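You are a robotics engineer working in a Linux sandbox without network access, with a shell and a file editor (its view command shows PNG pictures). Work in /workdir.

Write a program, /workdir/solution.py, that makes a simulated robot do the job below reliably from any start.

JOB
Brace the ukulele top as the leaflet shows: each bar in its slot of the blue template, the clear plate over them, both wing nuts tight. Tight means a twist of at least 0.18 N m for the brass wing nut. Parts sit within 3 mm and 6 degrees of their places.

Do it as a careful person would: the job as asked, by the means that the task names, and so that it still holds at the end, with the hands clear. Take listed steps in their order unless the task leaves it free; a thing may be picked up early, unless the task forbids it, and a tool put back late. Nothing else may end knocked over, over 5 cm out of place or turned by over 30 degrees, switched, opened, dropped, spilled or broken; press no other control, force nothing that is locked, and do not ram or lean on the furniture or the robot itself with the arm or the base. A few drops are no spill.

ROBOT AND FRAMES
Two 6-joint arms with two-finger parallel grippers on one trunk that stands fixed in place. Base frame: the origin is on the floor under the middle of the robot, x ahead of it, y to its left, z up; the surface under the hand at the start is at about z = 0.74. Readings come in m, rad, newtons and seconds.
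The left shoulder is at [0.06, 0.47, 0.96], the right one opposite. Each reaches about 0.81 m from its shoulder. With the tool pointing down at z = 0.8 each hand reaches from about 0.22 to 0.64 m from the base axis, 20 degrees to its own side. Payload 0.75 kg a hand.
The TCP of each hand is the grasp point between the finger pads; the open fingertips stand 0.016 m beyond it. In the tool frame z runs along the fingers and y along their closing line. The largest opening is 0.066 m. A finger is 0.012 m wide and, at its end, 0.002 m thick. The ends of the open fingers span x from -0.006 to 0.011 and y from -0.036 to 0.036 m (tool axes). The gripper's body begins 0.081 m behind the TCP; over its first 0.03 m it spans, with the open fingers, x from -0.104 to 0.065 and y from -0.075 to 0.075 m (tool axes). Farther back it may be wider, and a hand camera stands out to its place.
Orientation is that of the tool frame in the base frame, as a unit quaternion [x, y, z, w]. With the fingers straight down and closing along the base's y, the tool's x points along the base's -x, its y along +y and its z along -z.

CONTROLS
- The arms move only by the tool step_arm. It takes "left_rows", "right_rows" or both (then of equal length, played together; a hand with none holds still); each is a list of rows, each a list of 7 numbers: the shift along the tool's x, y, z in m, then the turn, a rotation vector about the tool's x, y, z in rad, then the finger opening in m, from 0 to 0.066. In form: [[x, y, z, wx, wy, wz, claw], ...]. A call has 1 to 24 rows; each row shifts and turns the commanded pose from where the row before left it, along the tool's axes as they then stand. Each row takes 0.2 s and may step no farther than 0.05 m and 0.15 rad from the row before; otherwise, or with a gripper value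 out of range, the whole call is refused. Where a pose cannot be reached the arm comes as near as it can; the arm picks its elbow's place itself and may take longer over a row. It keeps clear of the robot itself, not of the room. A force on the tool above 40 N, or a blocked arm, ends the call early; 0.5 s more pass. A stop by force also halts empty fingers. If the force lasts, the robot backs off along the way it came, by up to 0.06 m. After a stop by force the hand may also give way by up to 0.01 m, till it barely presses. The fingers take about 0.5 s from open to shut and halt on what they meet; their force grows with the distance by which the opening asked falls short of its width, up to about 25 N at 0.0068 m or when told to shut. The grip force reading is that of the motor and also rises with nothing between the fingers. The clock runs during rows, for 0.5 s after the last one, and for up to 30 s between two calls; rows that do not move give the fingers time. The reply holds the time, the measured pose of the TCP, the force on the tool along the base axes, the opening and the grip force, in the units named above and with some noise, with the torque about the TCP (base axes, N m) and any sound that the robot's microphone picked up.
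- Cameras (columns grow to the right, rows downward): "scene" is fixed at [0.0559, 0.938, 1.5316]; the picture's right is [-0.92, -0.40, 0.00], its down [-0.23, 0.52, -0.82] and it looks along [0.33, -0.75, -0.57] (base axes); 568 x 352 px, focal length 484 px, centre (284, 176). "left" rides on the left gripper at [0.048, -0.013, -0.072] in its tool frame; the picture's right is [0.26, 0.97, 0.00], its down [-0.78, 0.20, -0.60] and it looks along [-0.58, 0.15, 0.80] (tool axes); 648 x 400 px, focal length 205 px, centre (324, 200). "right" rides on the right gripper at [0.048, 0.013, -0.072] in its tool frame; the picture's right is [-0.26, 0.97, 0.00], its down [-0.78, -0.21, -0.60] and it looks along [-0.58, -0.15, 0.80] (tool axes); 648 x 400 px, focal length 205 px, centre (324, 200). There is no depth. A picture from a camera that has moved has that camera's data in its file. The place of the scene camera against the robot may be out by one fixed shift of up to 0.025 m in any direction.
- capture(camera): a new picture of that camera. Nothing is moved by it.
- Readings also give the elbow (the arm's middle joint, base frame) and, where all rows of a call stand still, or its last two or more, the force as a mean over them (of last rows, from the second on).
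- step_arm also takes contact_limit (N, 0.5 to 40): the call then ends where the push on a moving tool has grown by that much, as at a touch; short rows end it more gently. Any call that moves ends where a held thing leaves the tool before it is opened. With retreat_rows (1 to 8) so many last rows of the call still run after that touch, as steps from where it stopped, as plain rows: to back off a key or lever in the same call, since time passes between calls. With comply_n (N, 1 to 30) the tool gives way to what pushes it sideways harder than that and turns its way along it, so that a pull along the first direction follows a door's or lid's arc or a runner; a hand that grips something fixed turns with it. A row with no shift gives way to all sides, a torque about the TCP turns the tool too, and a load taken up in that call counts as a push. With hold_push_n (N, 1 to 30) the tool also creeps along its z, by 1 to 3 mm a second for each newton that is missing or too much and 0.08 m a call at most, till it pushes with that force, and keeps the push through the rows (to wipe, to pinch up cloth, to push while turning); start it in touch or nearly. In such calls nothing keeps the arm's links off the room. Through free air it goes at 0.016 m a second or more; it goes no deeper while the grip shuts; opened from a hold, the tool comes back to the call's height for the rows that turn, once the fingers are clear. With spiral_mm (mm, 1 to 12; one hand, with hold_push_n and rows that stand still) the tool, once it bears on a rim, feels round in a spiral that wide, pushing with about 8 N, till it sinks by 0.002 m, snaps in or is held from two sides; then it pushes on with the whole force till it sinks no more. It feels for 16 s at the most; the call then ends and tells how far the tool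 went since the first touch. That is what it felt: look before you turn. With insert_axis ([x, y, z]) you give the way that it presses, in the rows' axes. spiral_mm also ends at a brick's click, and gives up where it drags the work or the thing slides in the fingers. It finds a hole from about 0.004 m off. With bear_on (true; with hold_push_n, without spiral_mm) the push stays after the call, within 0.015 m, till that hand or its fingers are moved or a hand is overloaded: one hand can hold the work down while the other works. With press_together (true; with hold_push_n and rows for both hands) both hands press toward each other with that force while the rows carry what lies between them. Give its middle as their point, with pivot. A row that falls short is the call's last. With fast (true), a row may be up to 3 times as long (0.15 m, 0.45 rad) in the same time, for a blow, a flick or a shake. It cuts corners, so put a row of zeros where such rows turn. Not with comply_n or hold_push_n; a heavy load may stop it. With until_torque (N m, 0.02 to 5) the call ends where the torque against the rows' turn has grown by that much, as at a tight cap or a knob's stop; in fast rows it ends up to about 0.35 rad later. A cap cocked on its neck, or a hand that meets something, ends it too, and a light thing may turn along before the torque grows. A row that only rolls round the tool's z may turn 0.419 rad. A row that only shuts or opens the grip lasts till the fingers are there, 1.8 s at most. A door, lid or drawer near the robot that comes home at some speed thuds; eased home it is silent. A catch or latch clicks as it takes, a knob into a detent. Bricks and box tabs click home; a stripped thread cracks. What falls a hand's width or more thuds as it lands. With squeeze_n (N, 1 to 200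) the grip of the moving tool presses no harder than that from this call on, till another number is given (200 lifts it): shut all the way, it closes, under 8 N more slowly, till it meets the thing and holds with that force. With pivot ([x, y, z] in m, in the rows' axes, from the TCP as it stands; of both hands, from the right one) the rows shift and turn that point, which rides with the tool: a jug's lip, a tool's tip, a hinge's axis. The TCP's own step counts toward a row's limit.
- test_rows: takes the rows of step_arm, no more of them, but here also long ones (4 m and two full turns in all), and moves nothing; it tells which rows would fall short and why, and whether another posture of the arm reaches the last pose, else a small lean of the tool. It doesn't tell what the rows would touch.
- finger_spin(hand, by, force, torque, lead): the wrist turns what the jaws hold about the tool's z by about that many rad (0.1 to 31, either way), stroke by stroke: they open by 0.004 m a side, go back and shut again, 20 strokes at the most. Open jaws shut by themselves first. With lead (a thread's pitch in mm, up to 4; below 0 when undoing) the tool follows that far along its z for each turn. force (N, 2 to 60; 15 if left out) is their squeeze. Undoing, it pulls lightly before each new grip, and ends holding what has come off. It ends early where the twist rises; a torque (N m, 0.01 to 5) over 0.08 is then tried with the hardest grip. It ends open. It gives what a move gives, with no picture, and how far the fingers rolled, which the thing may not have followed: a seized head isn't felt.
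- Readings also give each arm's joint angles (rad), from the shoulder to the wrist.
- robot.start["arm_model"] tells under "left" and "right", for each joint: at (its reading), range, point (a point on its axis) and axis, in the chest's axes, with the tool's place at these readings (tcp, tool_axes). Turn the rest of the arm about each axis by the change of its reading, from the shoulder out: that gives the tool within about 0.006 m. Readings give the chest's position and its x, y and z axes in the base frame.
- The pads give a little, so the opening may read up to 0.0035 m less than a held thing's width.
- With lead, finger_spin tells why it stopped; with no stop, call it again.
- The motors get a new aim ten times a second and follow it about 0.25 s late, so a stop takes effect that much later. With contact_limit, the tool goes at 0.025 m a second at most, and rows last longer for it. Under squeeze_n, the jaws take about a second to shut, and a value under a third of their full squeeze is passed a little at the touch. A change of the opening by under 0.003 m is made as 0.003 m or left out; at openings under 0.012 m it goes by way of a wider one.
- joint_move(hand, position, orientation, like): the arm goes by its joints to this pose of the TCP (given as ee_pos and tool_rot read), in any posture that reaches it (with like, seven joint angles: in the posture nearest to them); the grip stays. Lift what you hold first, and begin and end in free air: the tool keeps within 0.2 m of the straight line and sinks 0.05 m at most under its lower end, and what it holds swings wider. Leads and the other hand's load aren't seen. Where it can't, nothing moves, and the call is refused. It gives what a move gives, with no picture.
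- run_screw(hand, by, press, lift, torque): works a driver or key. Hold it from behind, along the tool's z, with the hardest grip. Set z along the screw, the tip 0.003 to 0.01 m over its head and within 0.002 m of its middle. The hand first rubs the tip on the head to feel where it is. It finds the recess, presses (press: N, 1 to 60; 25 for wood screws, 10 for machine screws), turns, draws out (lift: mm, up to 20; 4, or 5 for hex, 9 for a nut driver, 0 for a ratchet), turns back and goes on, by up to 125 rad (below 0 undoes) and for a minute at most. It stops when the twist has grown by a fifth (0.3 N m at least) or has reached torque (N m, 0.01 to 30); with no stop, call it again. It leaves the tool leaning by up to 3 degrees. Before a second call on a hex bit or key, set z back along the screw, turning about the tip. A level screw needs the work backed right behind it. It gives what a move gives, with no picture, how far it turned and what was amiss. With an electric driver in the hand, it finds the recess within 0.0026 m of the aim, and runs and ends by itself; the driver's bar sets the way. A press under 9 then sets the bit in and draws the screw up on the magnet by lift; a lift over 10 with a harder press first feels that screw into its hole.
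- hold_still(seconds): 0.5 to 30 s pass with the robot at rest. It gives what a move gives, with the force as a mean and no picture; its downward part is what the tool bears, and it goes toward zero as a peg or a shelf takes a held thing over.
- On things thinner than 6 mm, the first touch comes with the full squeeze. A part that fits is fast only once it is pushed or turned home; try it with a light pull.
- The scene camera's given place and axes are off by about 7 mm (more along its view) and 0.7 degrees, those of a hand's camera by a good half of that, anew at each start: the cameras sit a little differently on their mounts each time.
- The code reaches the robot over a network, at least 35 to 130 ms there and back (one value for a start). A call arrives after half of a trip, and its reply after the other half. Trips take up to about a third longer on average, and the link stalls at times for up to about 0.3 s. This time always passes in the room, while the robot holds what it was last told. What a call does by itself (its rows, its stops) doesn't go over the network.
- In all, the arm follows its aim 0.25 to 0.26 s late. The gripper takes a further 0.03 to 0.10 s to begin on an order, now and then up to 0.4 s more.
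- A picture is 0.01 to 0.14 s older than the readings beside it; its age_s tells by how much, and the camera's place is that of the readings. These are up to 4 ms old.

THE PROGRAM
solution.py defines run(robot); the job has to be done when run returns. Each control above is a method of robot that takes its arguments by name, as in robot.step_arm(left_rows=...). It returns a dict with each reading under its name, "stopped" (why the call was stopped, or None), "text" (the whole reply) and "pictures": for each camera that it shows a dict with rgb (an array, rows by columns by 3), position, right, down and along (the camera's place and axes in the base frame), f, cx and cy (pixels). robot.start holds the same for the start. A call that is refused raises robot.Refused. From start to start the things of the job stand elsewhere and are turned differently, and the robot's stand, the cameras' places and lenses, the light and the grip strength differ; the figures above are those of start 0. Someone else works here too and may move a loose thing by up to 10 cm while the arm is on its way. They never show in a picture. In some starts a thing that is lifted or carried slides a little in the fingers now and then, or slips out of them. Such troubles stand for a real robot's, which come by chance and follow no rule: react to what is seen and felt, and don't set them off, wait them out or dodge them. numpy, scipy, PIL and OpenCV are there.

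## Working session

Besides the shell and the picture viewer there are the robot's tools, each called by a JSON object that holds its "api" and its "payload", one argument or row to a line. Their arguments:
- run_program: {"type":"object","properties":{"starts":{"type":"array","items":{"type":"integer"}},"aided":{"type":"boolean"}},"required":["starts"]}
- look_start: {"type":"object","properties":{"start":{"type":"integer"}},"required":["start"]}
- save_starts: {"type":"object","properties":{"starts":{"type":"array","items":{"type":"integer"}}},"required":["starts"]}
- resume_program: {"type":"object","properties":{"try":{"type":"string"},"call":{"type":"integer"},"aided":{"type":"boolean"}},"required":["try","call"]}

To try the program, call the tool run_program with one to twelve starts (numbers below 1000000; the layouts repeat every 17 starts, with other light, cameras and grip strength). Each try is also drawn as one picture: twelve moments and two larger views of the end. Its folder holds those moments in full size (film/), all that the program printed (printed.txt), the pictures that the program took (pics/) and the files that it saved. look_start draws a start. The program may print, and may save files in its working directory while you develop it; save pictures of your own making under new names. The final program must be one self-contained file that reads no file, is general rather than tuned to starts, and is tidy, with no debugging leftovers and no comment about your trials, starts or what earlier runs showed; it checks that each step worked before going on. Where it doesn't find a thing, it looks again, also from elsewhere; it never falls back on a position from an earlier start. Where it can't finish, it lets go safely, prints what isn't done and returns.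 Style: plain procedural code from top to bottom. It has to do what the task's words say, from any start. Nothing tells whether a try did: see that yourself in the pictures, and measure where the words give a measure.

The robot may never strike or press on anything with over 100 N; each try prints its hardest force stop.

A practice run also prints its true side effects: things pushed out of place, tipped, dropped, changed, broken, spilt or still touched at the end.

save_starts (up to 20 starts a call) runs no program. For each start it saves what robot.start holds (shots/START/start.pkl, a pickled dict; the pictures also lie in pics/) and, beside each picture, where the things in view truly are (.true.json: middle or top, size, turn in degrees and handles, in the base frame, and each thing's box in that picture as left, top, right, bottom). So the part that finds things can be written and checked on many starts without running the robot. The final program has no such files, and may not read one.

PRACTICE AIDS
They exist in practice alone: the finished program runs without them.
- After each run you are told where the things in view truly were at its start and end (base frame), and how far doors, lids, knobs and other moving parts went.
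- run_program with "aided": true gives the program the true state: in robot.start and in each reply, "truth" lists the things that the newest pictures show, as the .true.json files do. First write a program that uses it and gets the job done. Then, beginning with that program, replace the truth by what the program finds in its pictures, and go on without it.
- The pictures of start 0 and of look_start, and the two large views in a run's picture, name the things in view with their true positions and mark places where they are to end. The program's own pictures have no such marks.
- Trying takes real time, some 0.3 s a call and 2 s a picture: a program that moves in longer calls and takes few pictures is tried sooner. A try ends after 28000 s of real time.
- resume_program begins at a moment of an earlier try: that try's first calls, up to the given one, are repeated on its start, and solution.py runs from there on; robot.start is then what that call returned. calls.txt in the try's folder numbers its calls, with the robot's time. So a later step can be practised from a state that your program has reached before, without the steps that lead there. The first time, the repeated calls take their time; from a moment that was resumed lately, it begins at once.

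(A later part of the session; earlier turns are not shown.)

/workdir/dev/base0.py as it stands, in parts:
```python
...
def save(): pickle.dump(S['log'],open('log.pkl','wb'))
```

View /workdir/runs/038_start146/film.png

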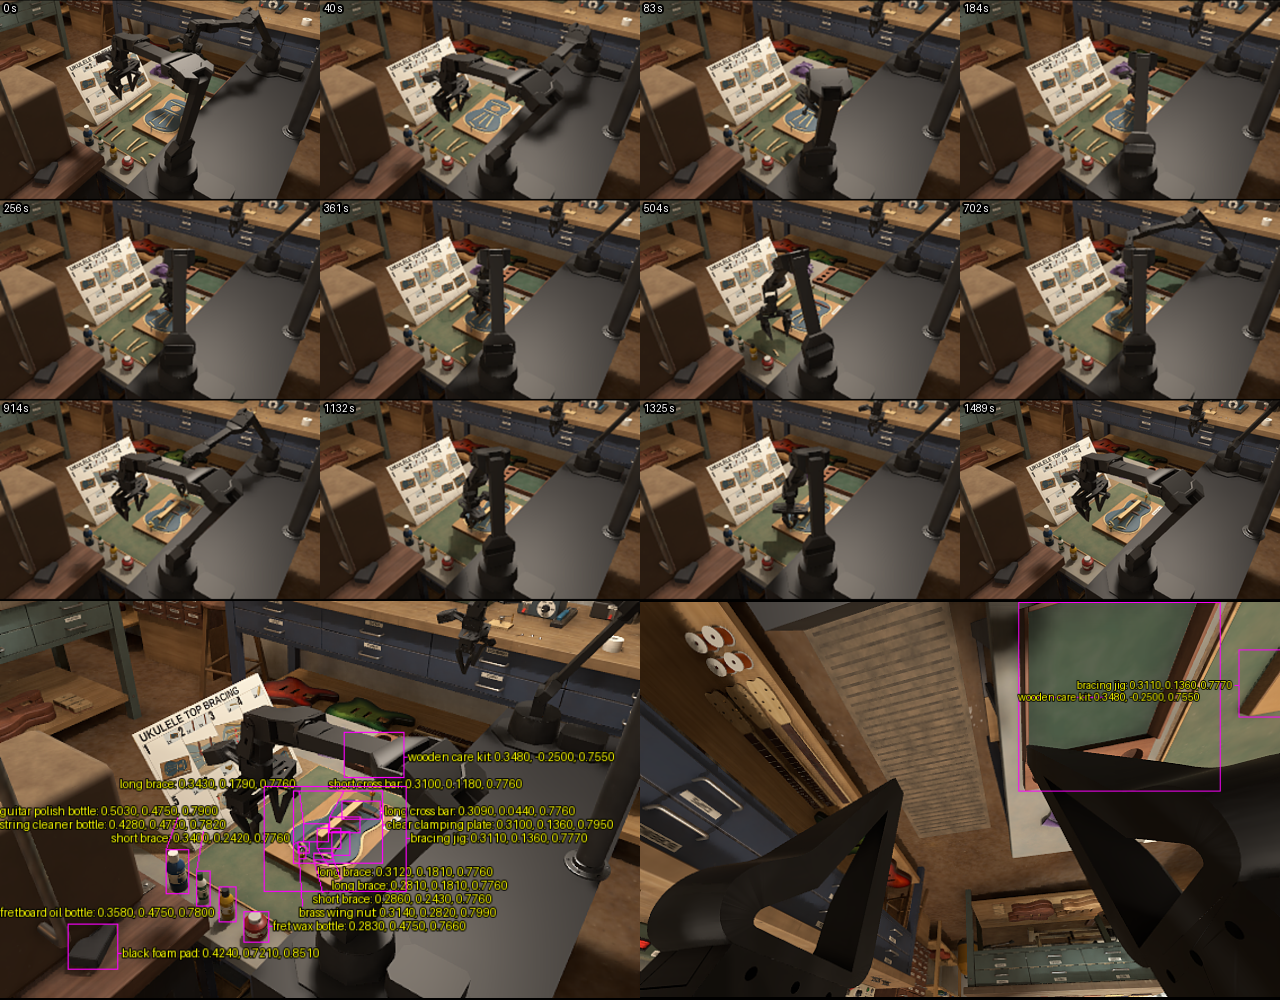

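View /workdir/runs/038_start147/film.png

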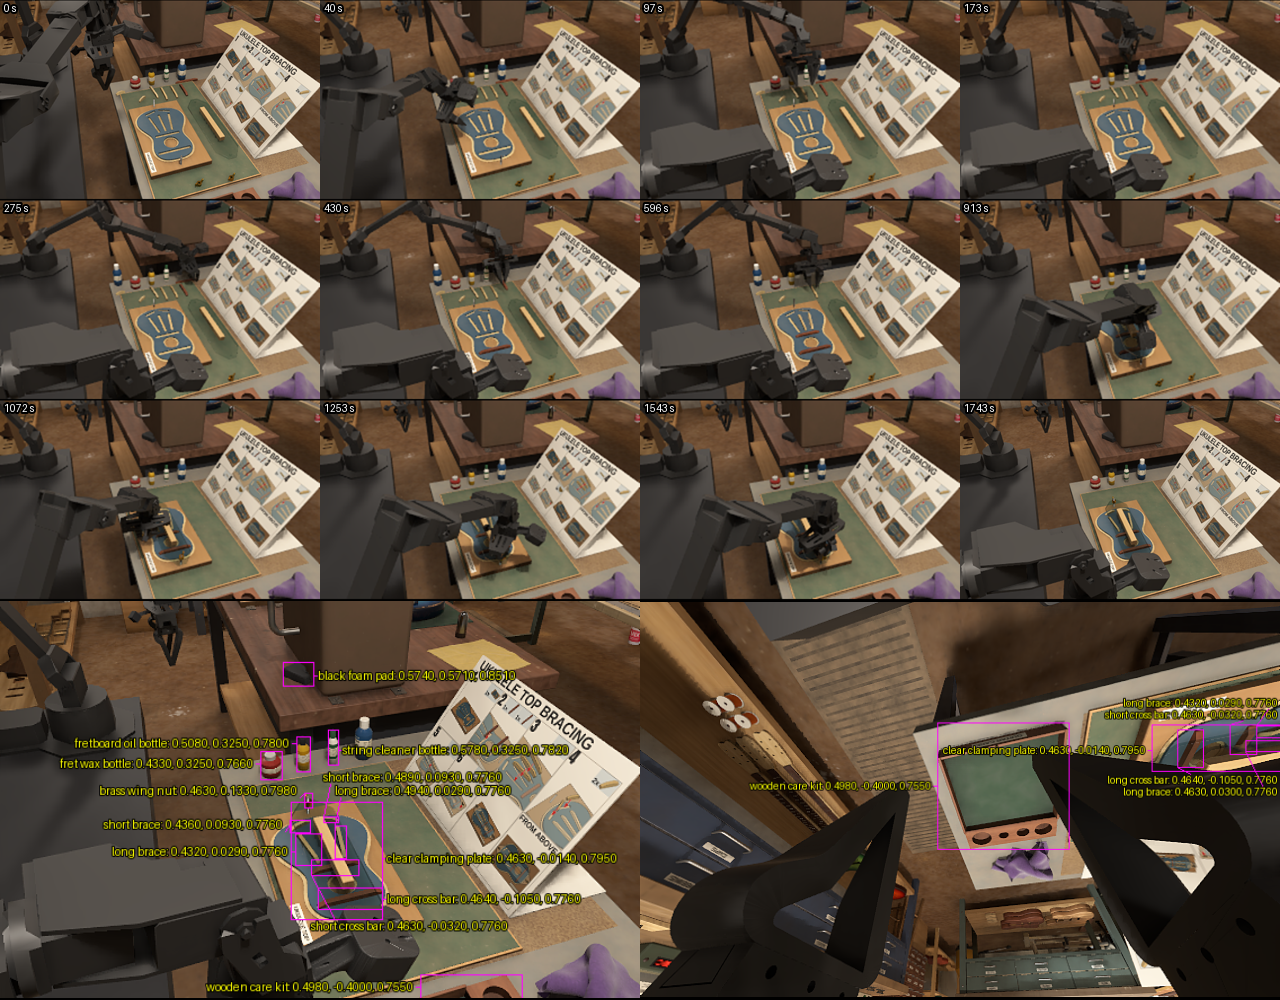

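```bash
cd /workdir; python3 - <<'E'
from PIL import Image, ImageDraw
import os
rows=[]
for r in ['038_start146','038_start147','037_start139','037_start136']:
    d=f'runs/{r}/pics'
    fs=sorted([f for f in os.listdir(d) if f.endswith('.png')],key=lambda f:int(f.split('_')[0]))
    pick=[fs[-4],fs[-2],fs[-1]]
    row=[]
    for f in pick:
        im=Image.open(f'{d}/{f}').convert('RGB').resize((648,400))
        ImageDraw.Draw(im).text((5,5),r+' '+f,fill=(255,255,0))
        row.append(im)
    rows.append(row)
W=Image.new('RGB',(648*3,400*4))
for j,row in enumerate(rows):
    for i,im in enumerate(row): W.paste(im,(648*i,400*j))
W.save('v/lastnuts.png')
E
md5sum solution.py
```

```text
548ed83f461c6c1df46bdc2cdbd07368  solution.py
```

View /workdir/v/lastnuts.png

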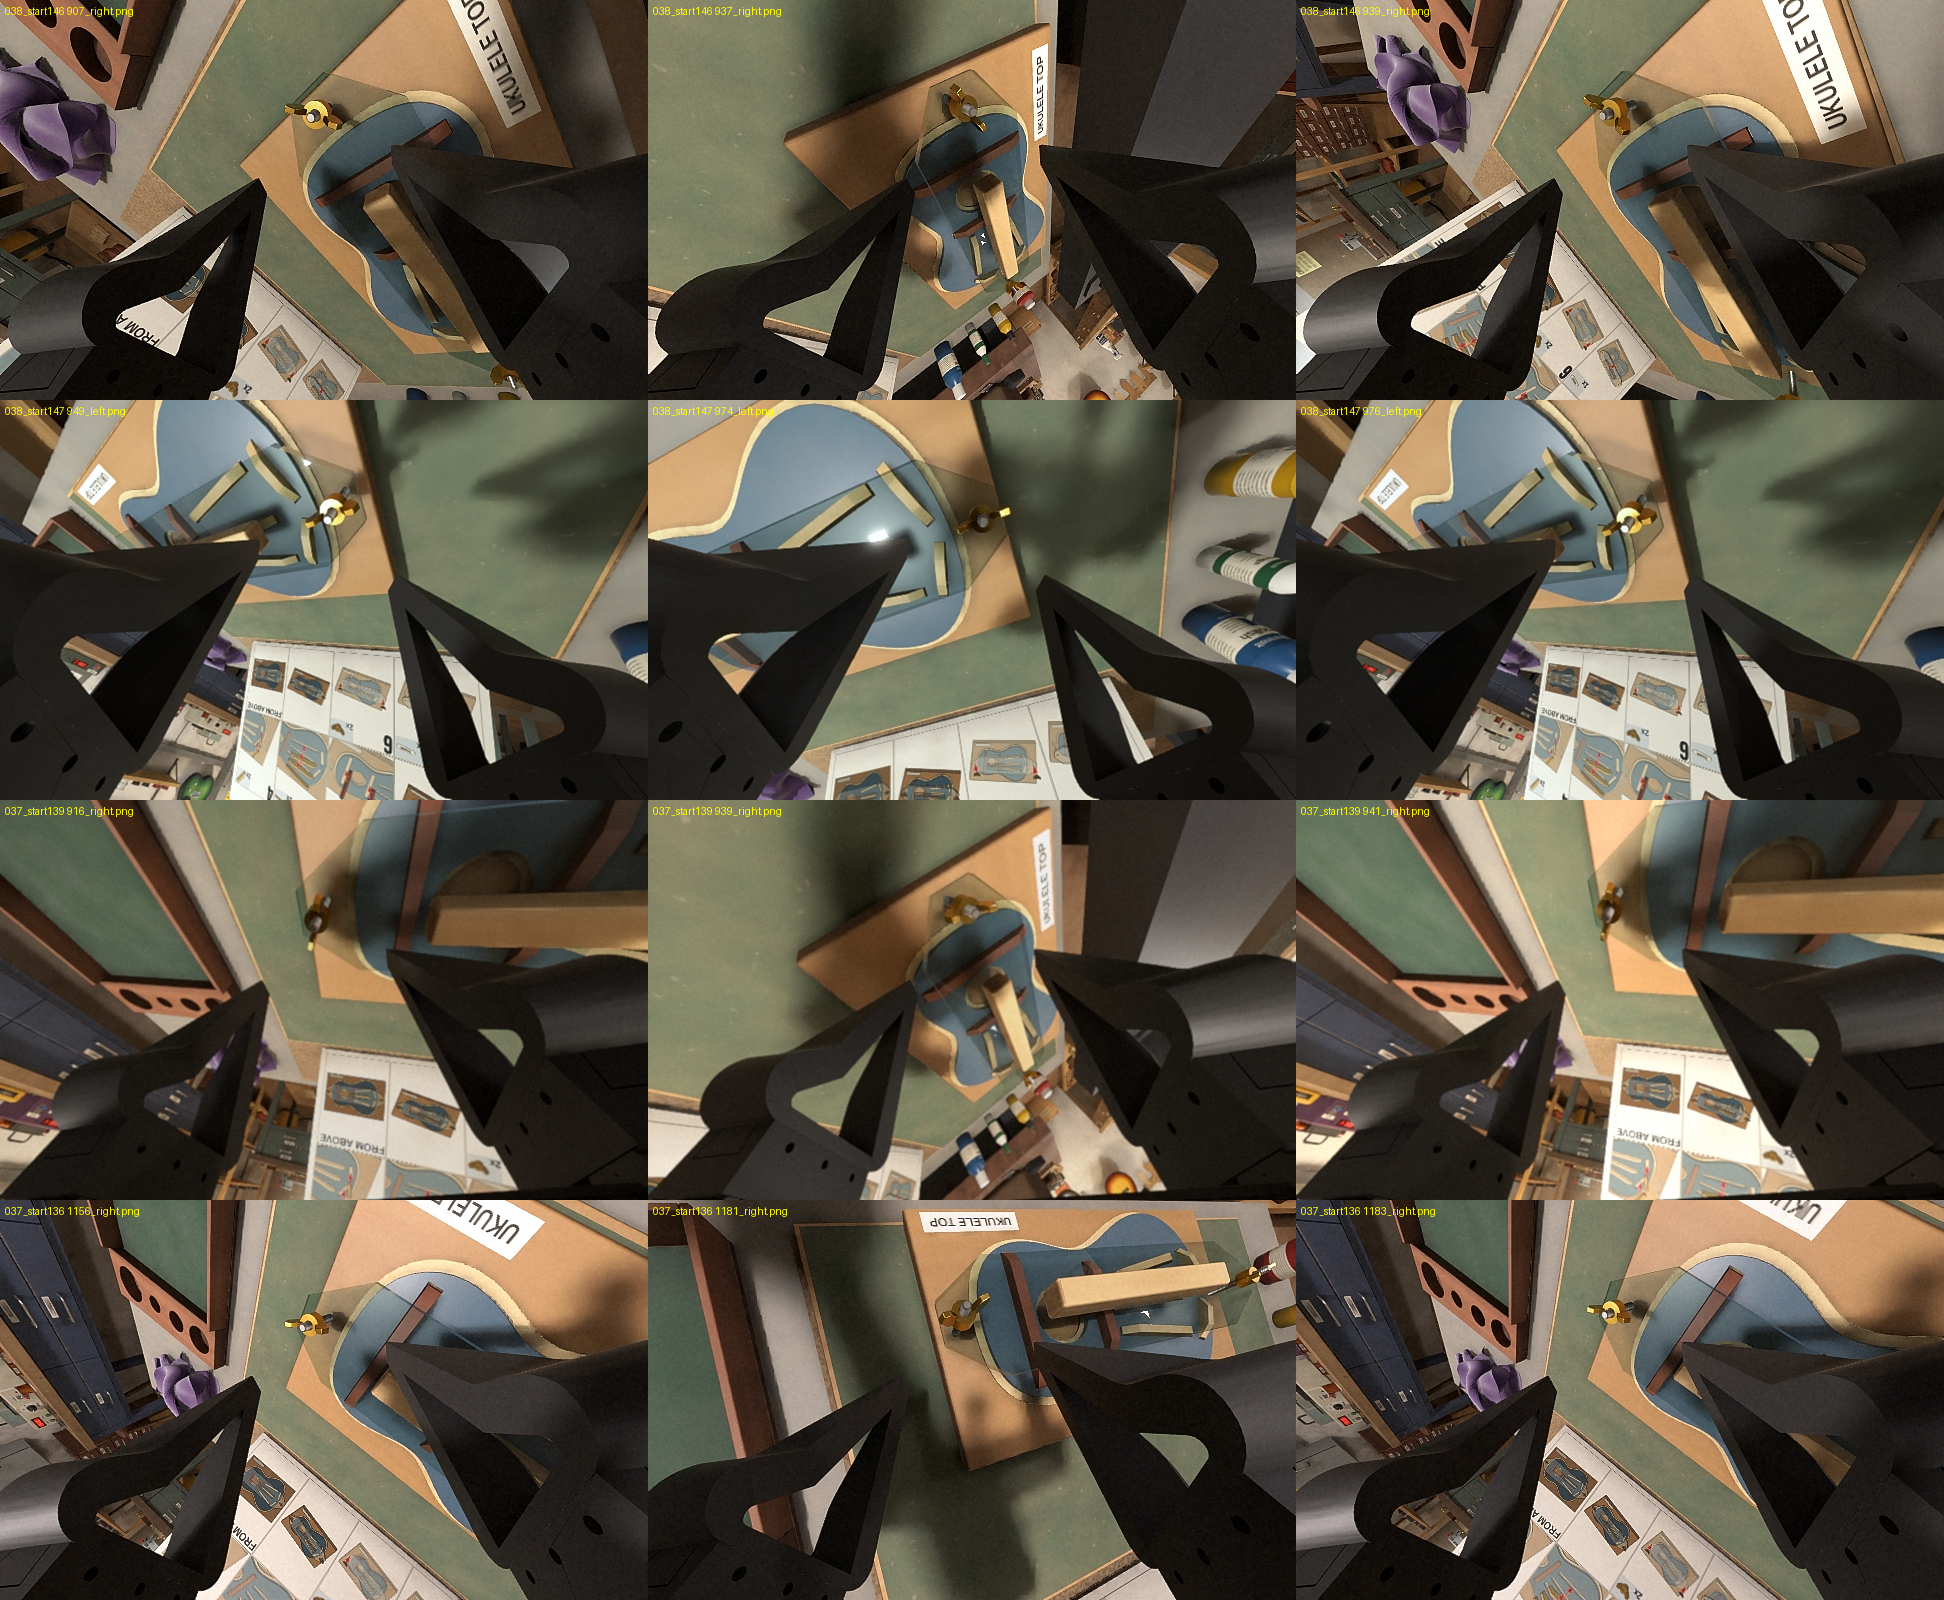

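```bash
cd /workdir; python3 - <<'E'
from PIL import Image, ImageDraw
import os
d='runs/038_start147/pics'
fs=sorted([f for f in os.listdir(d) if f.endswith('right.png')],key=lambda f:int(f.split('_')[0]))[-4:]
W=Image.new('RGB',(648*2,400*2))
for i,f in enumerate(fs):
    im=Image.open(f'{d}/{f}').convert('RGB').resize((648,400))
    ImageDraw.Draw(im).text((5,5),f,fill=(255,255,0))
    W.paste(im,(648*(i%2),400*(i//2)))
W.save('v/lastnuts147.png')
E
```

```text
(no output)
```

View /workdir/v/lastnuts147.png

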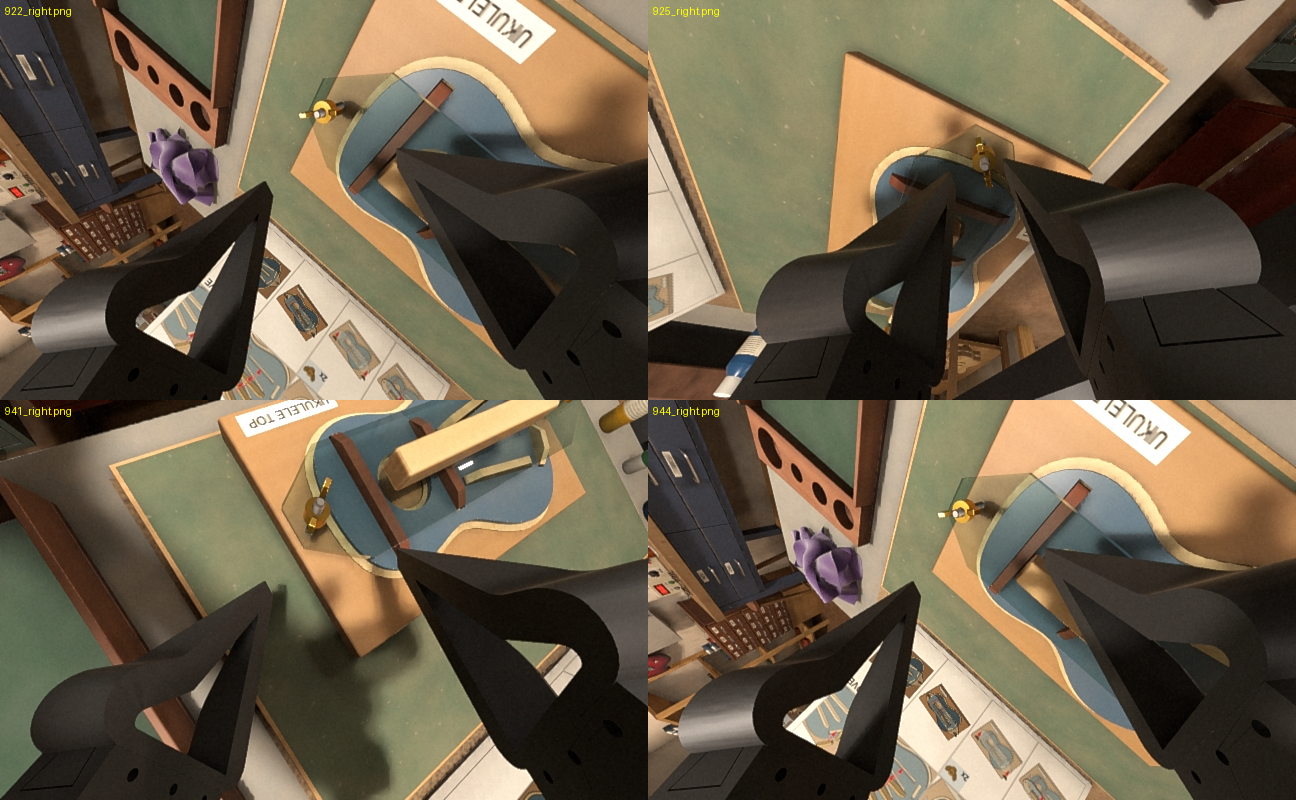

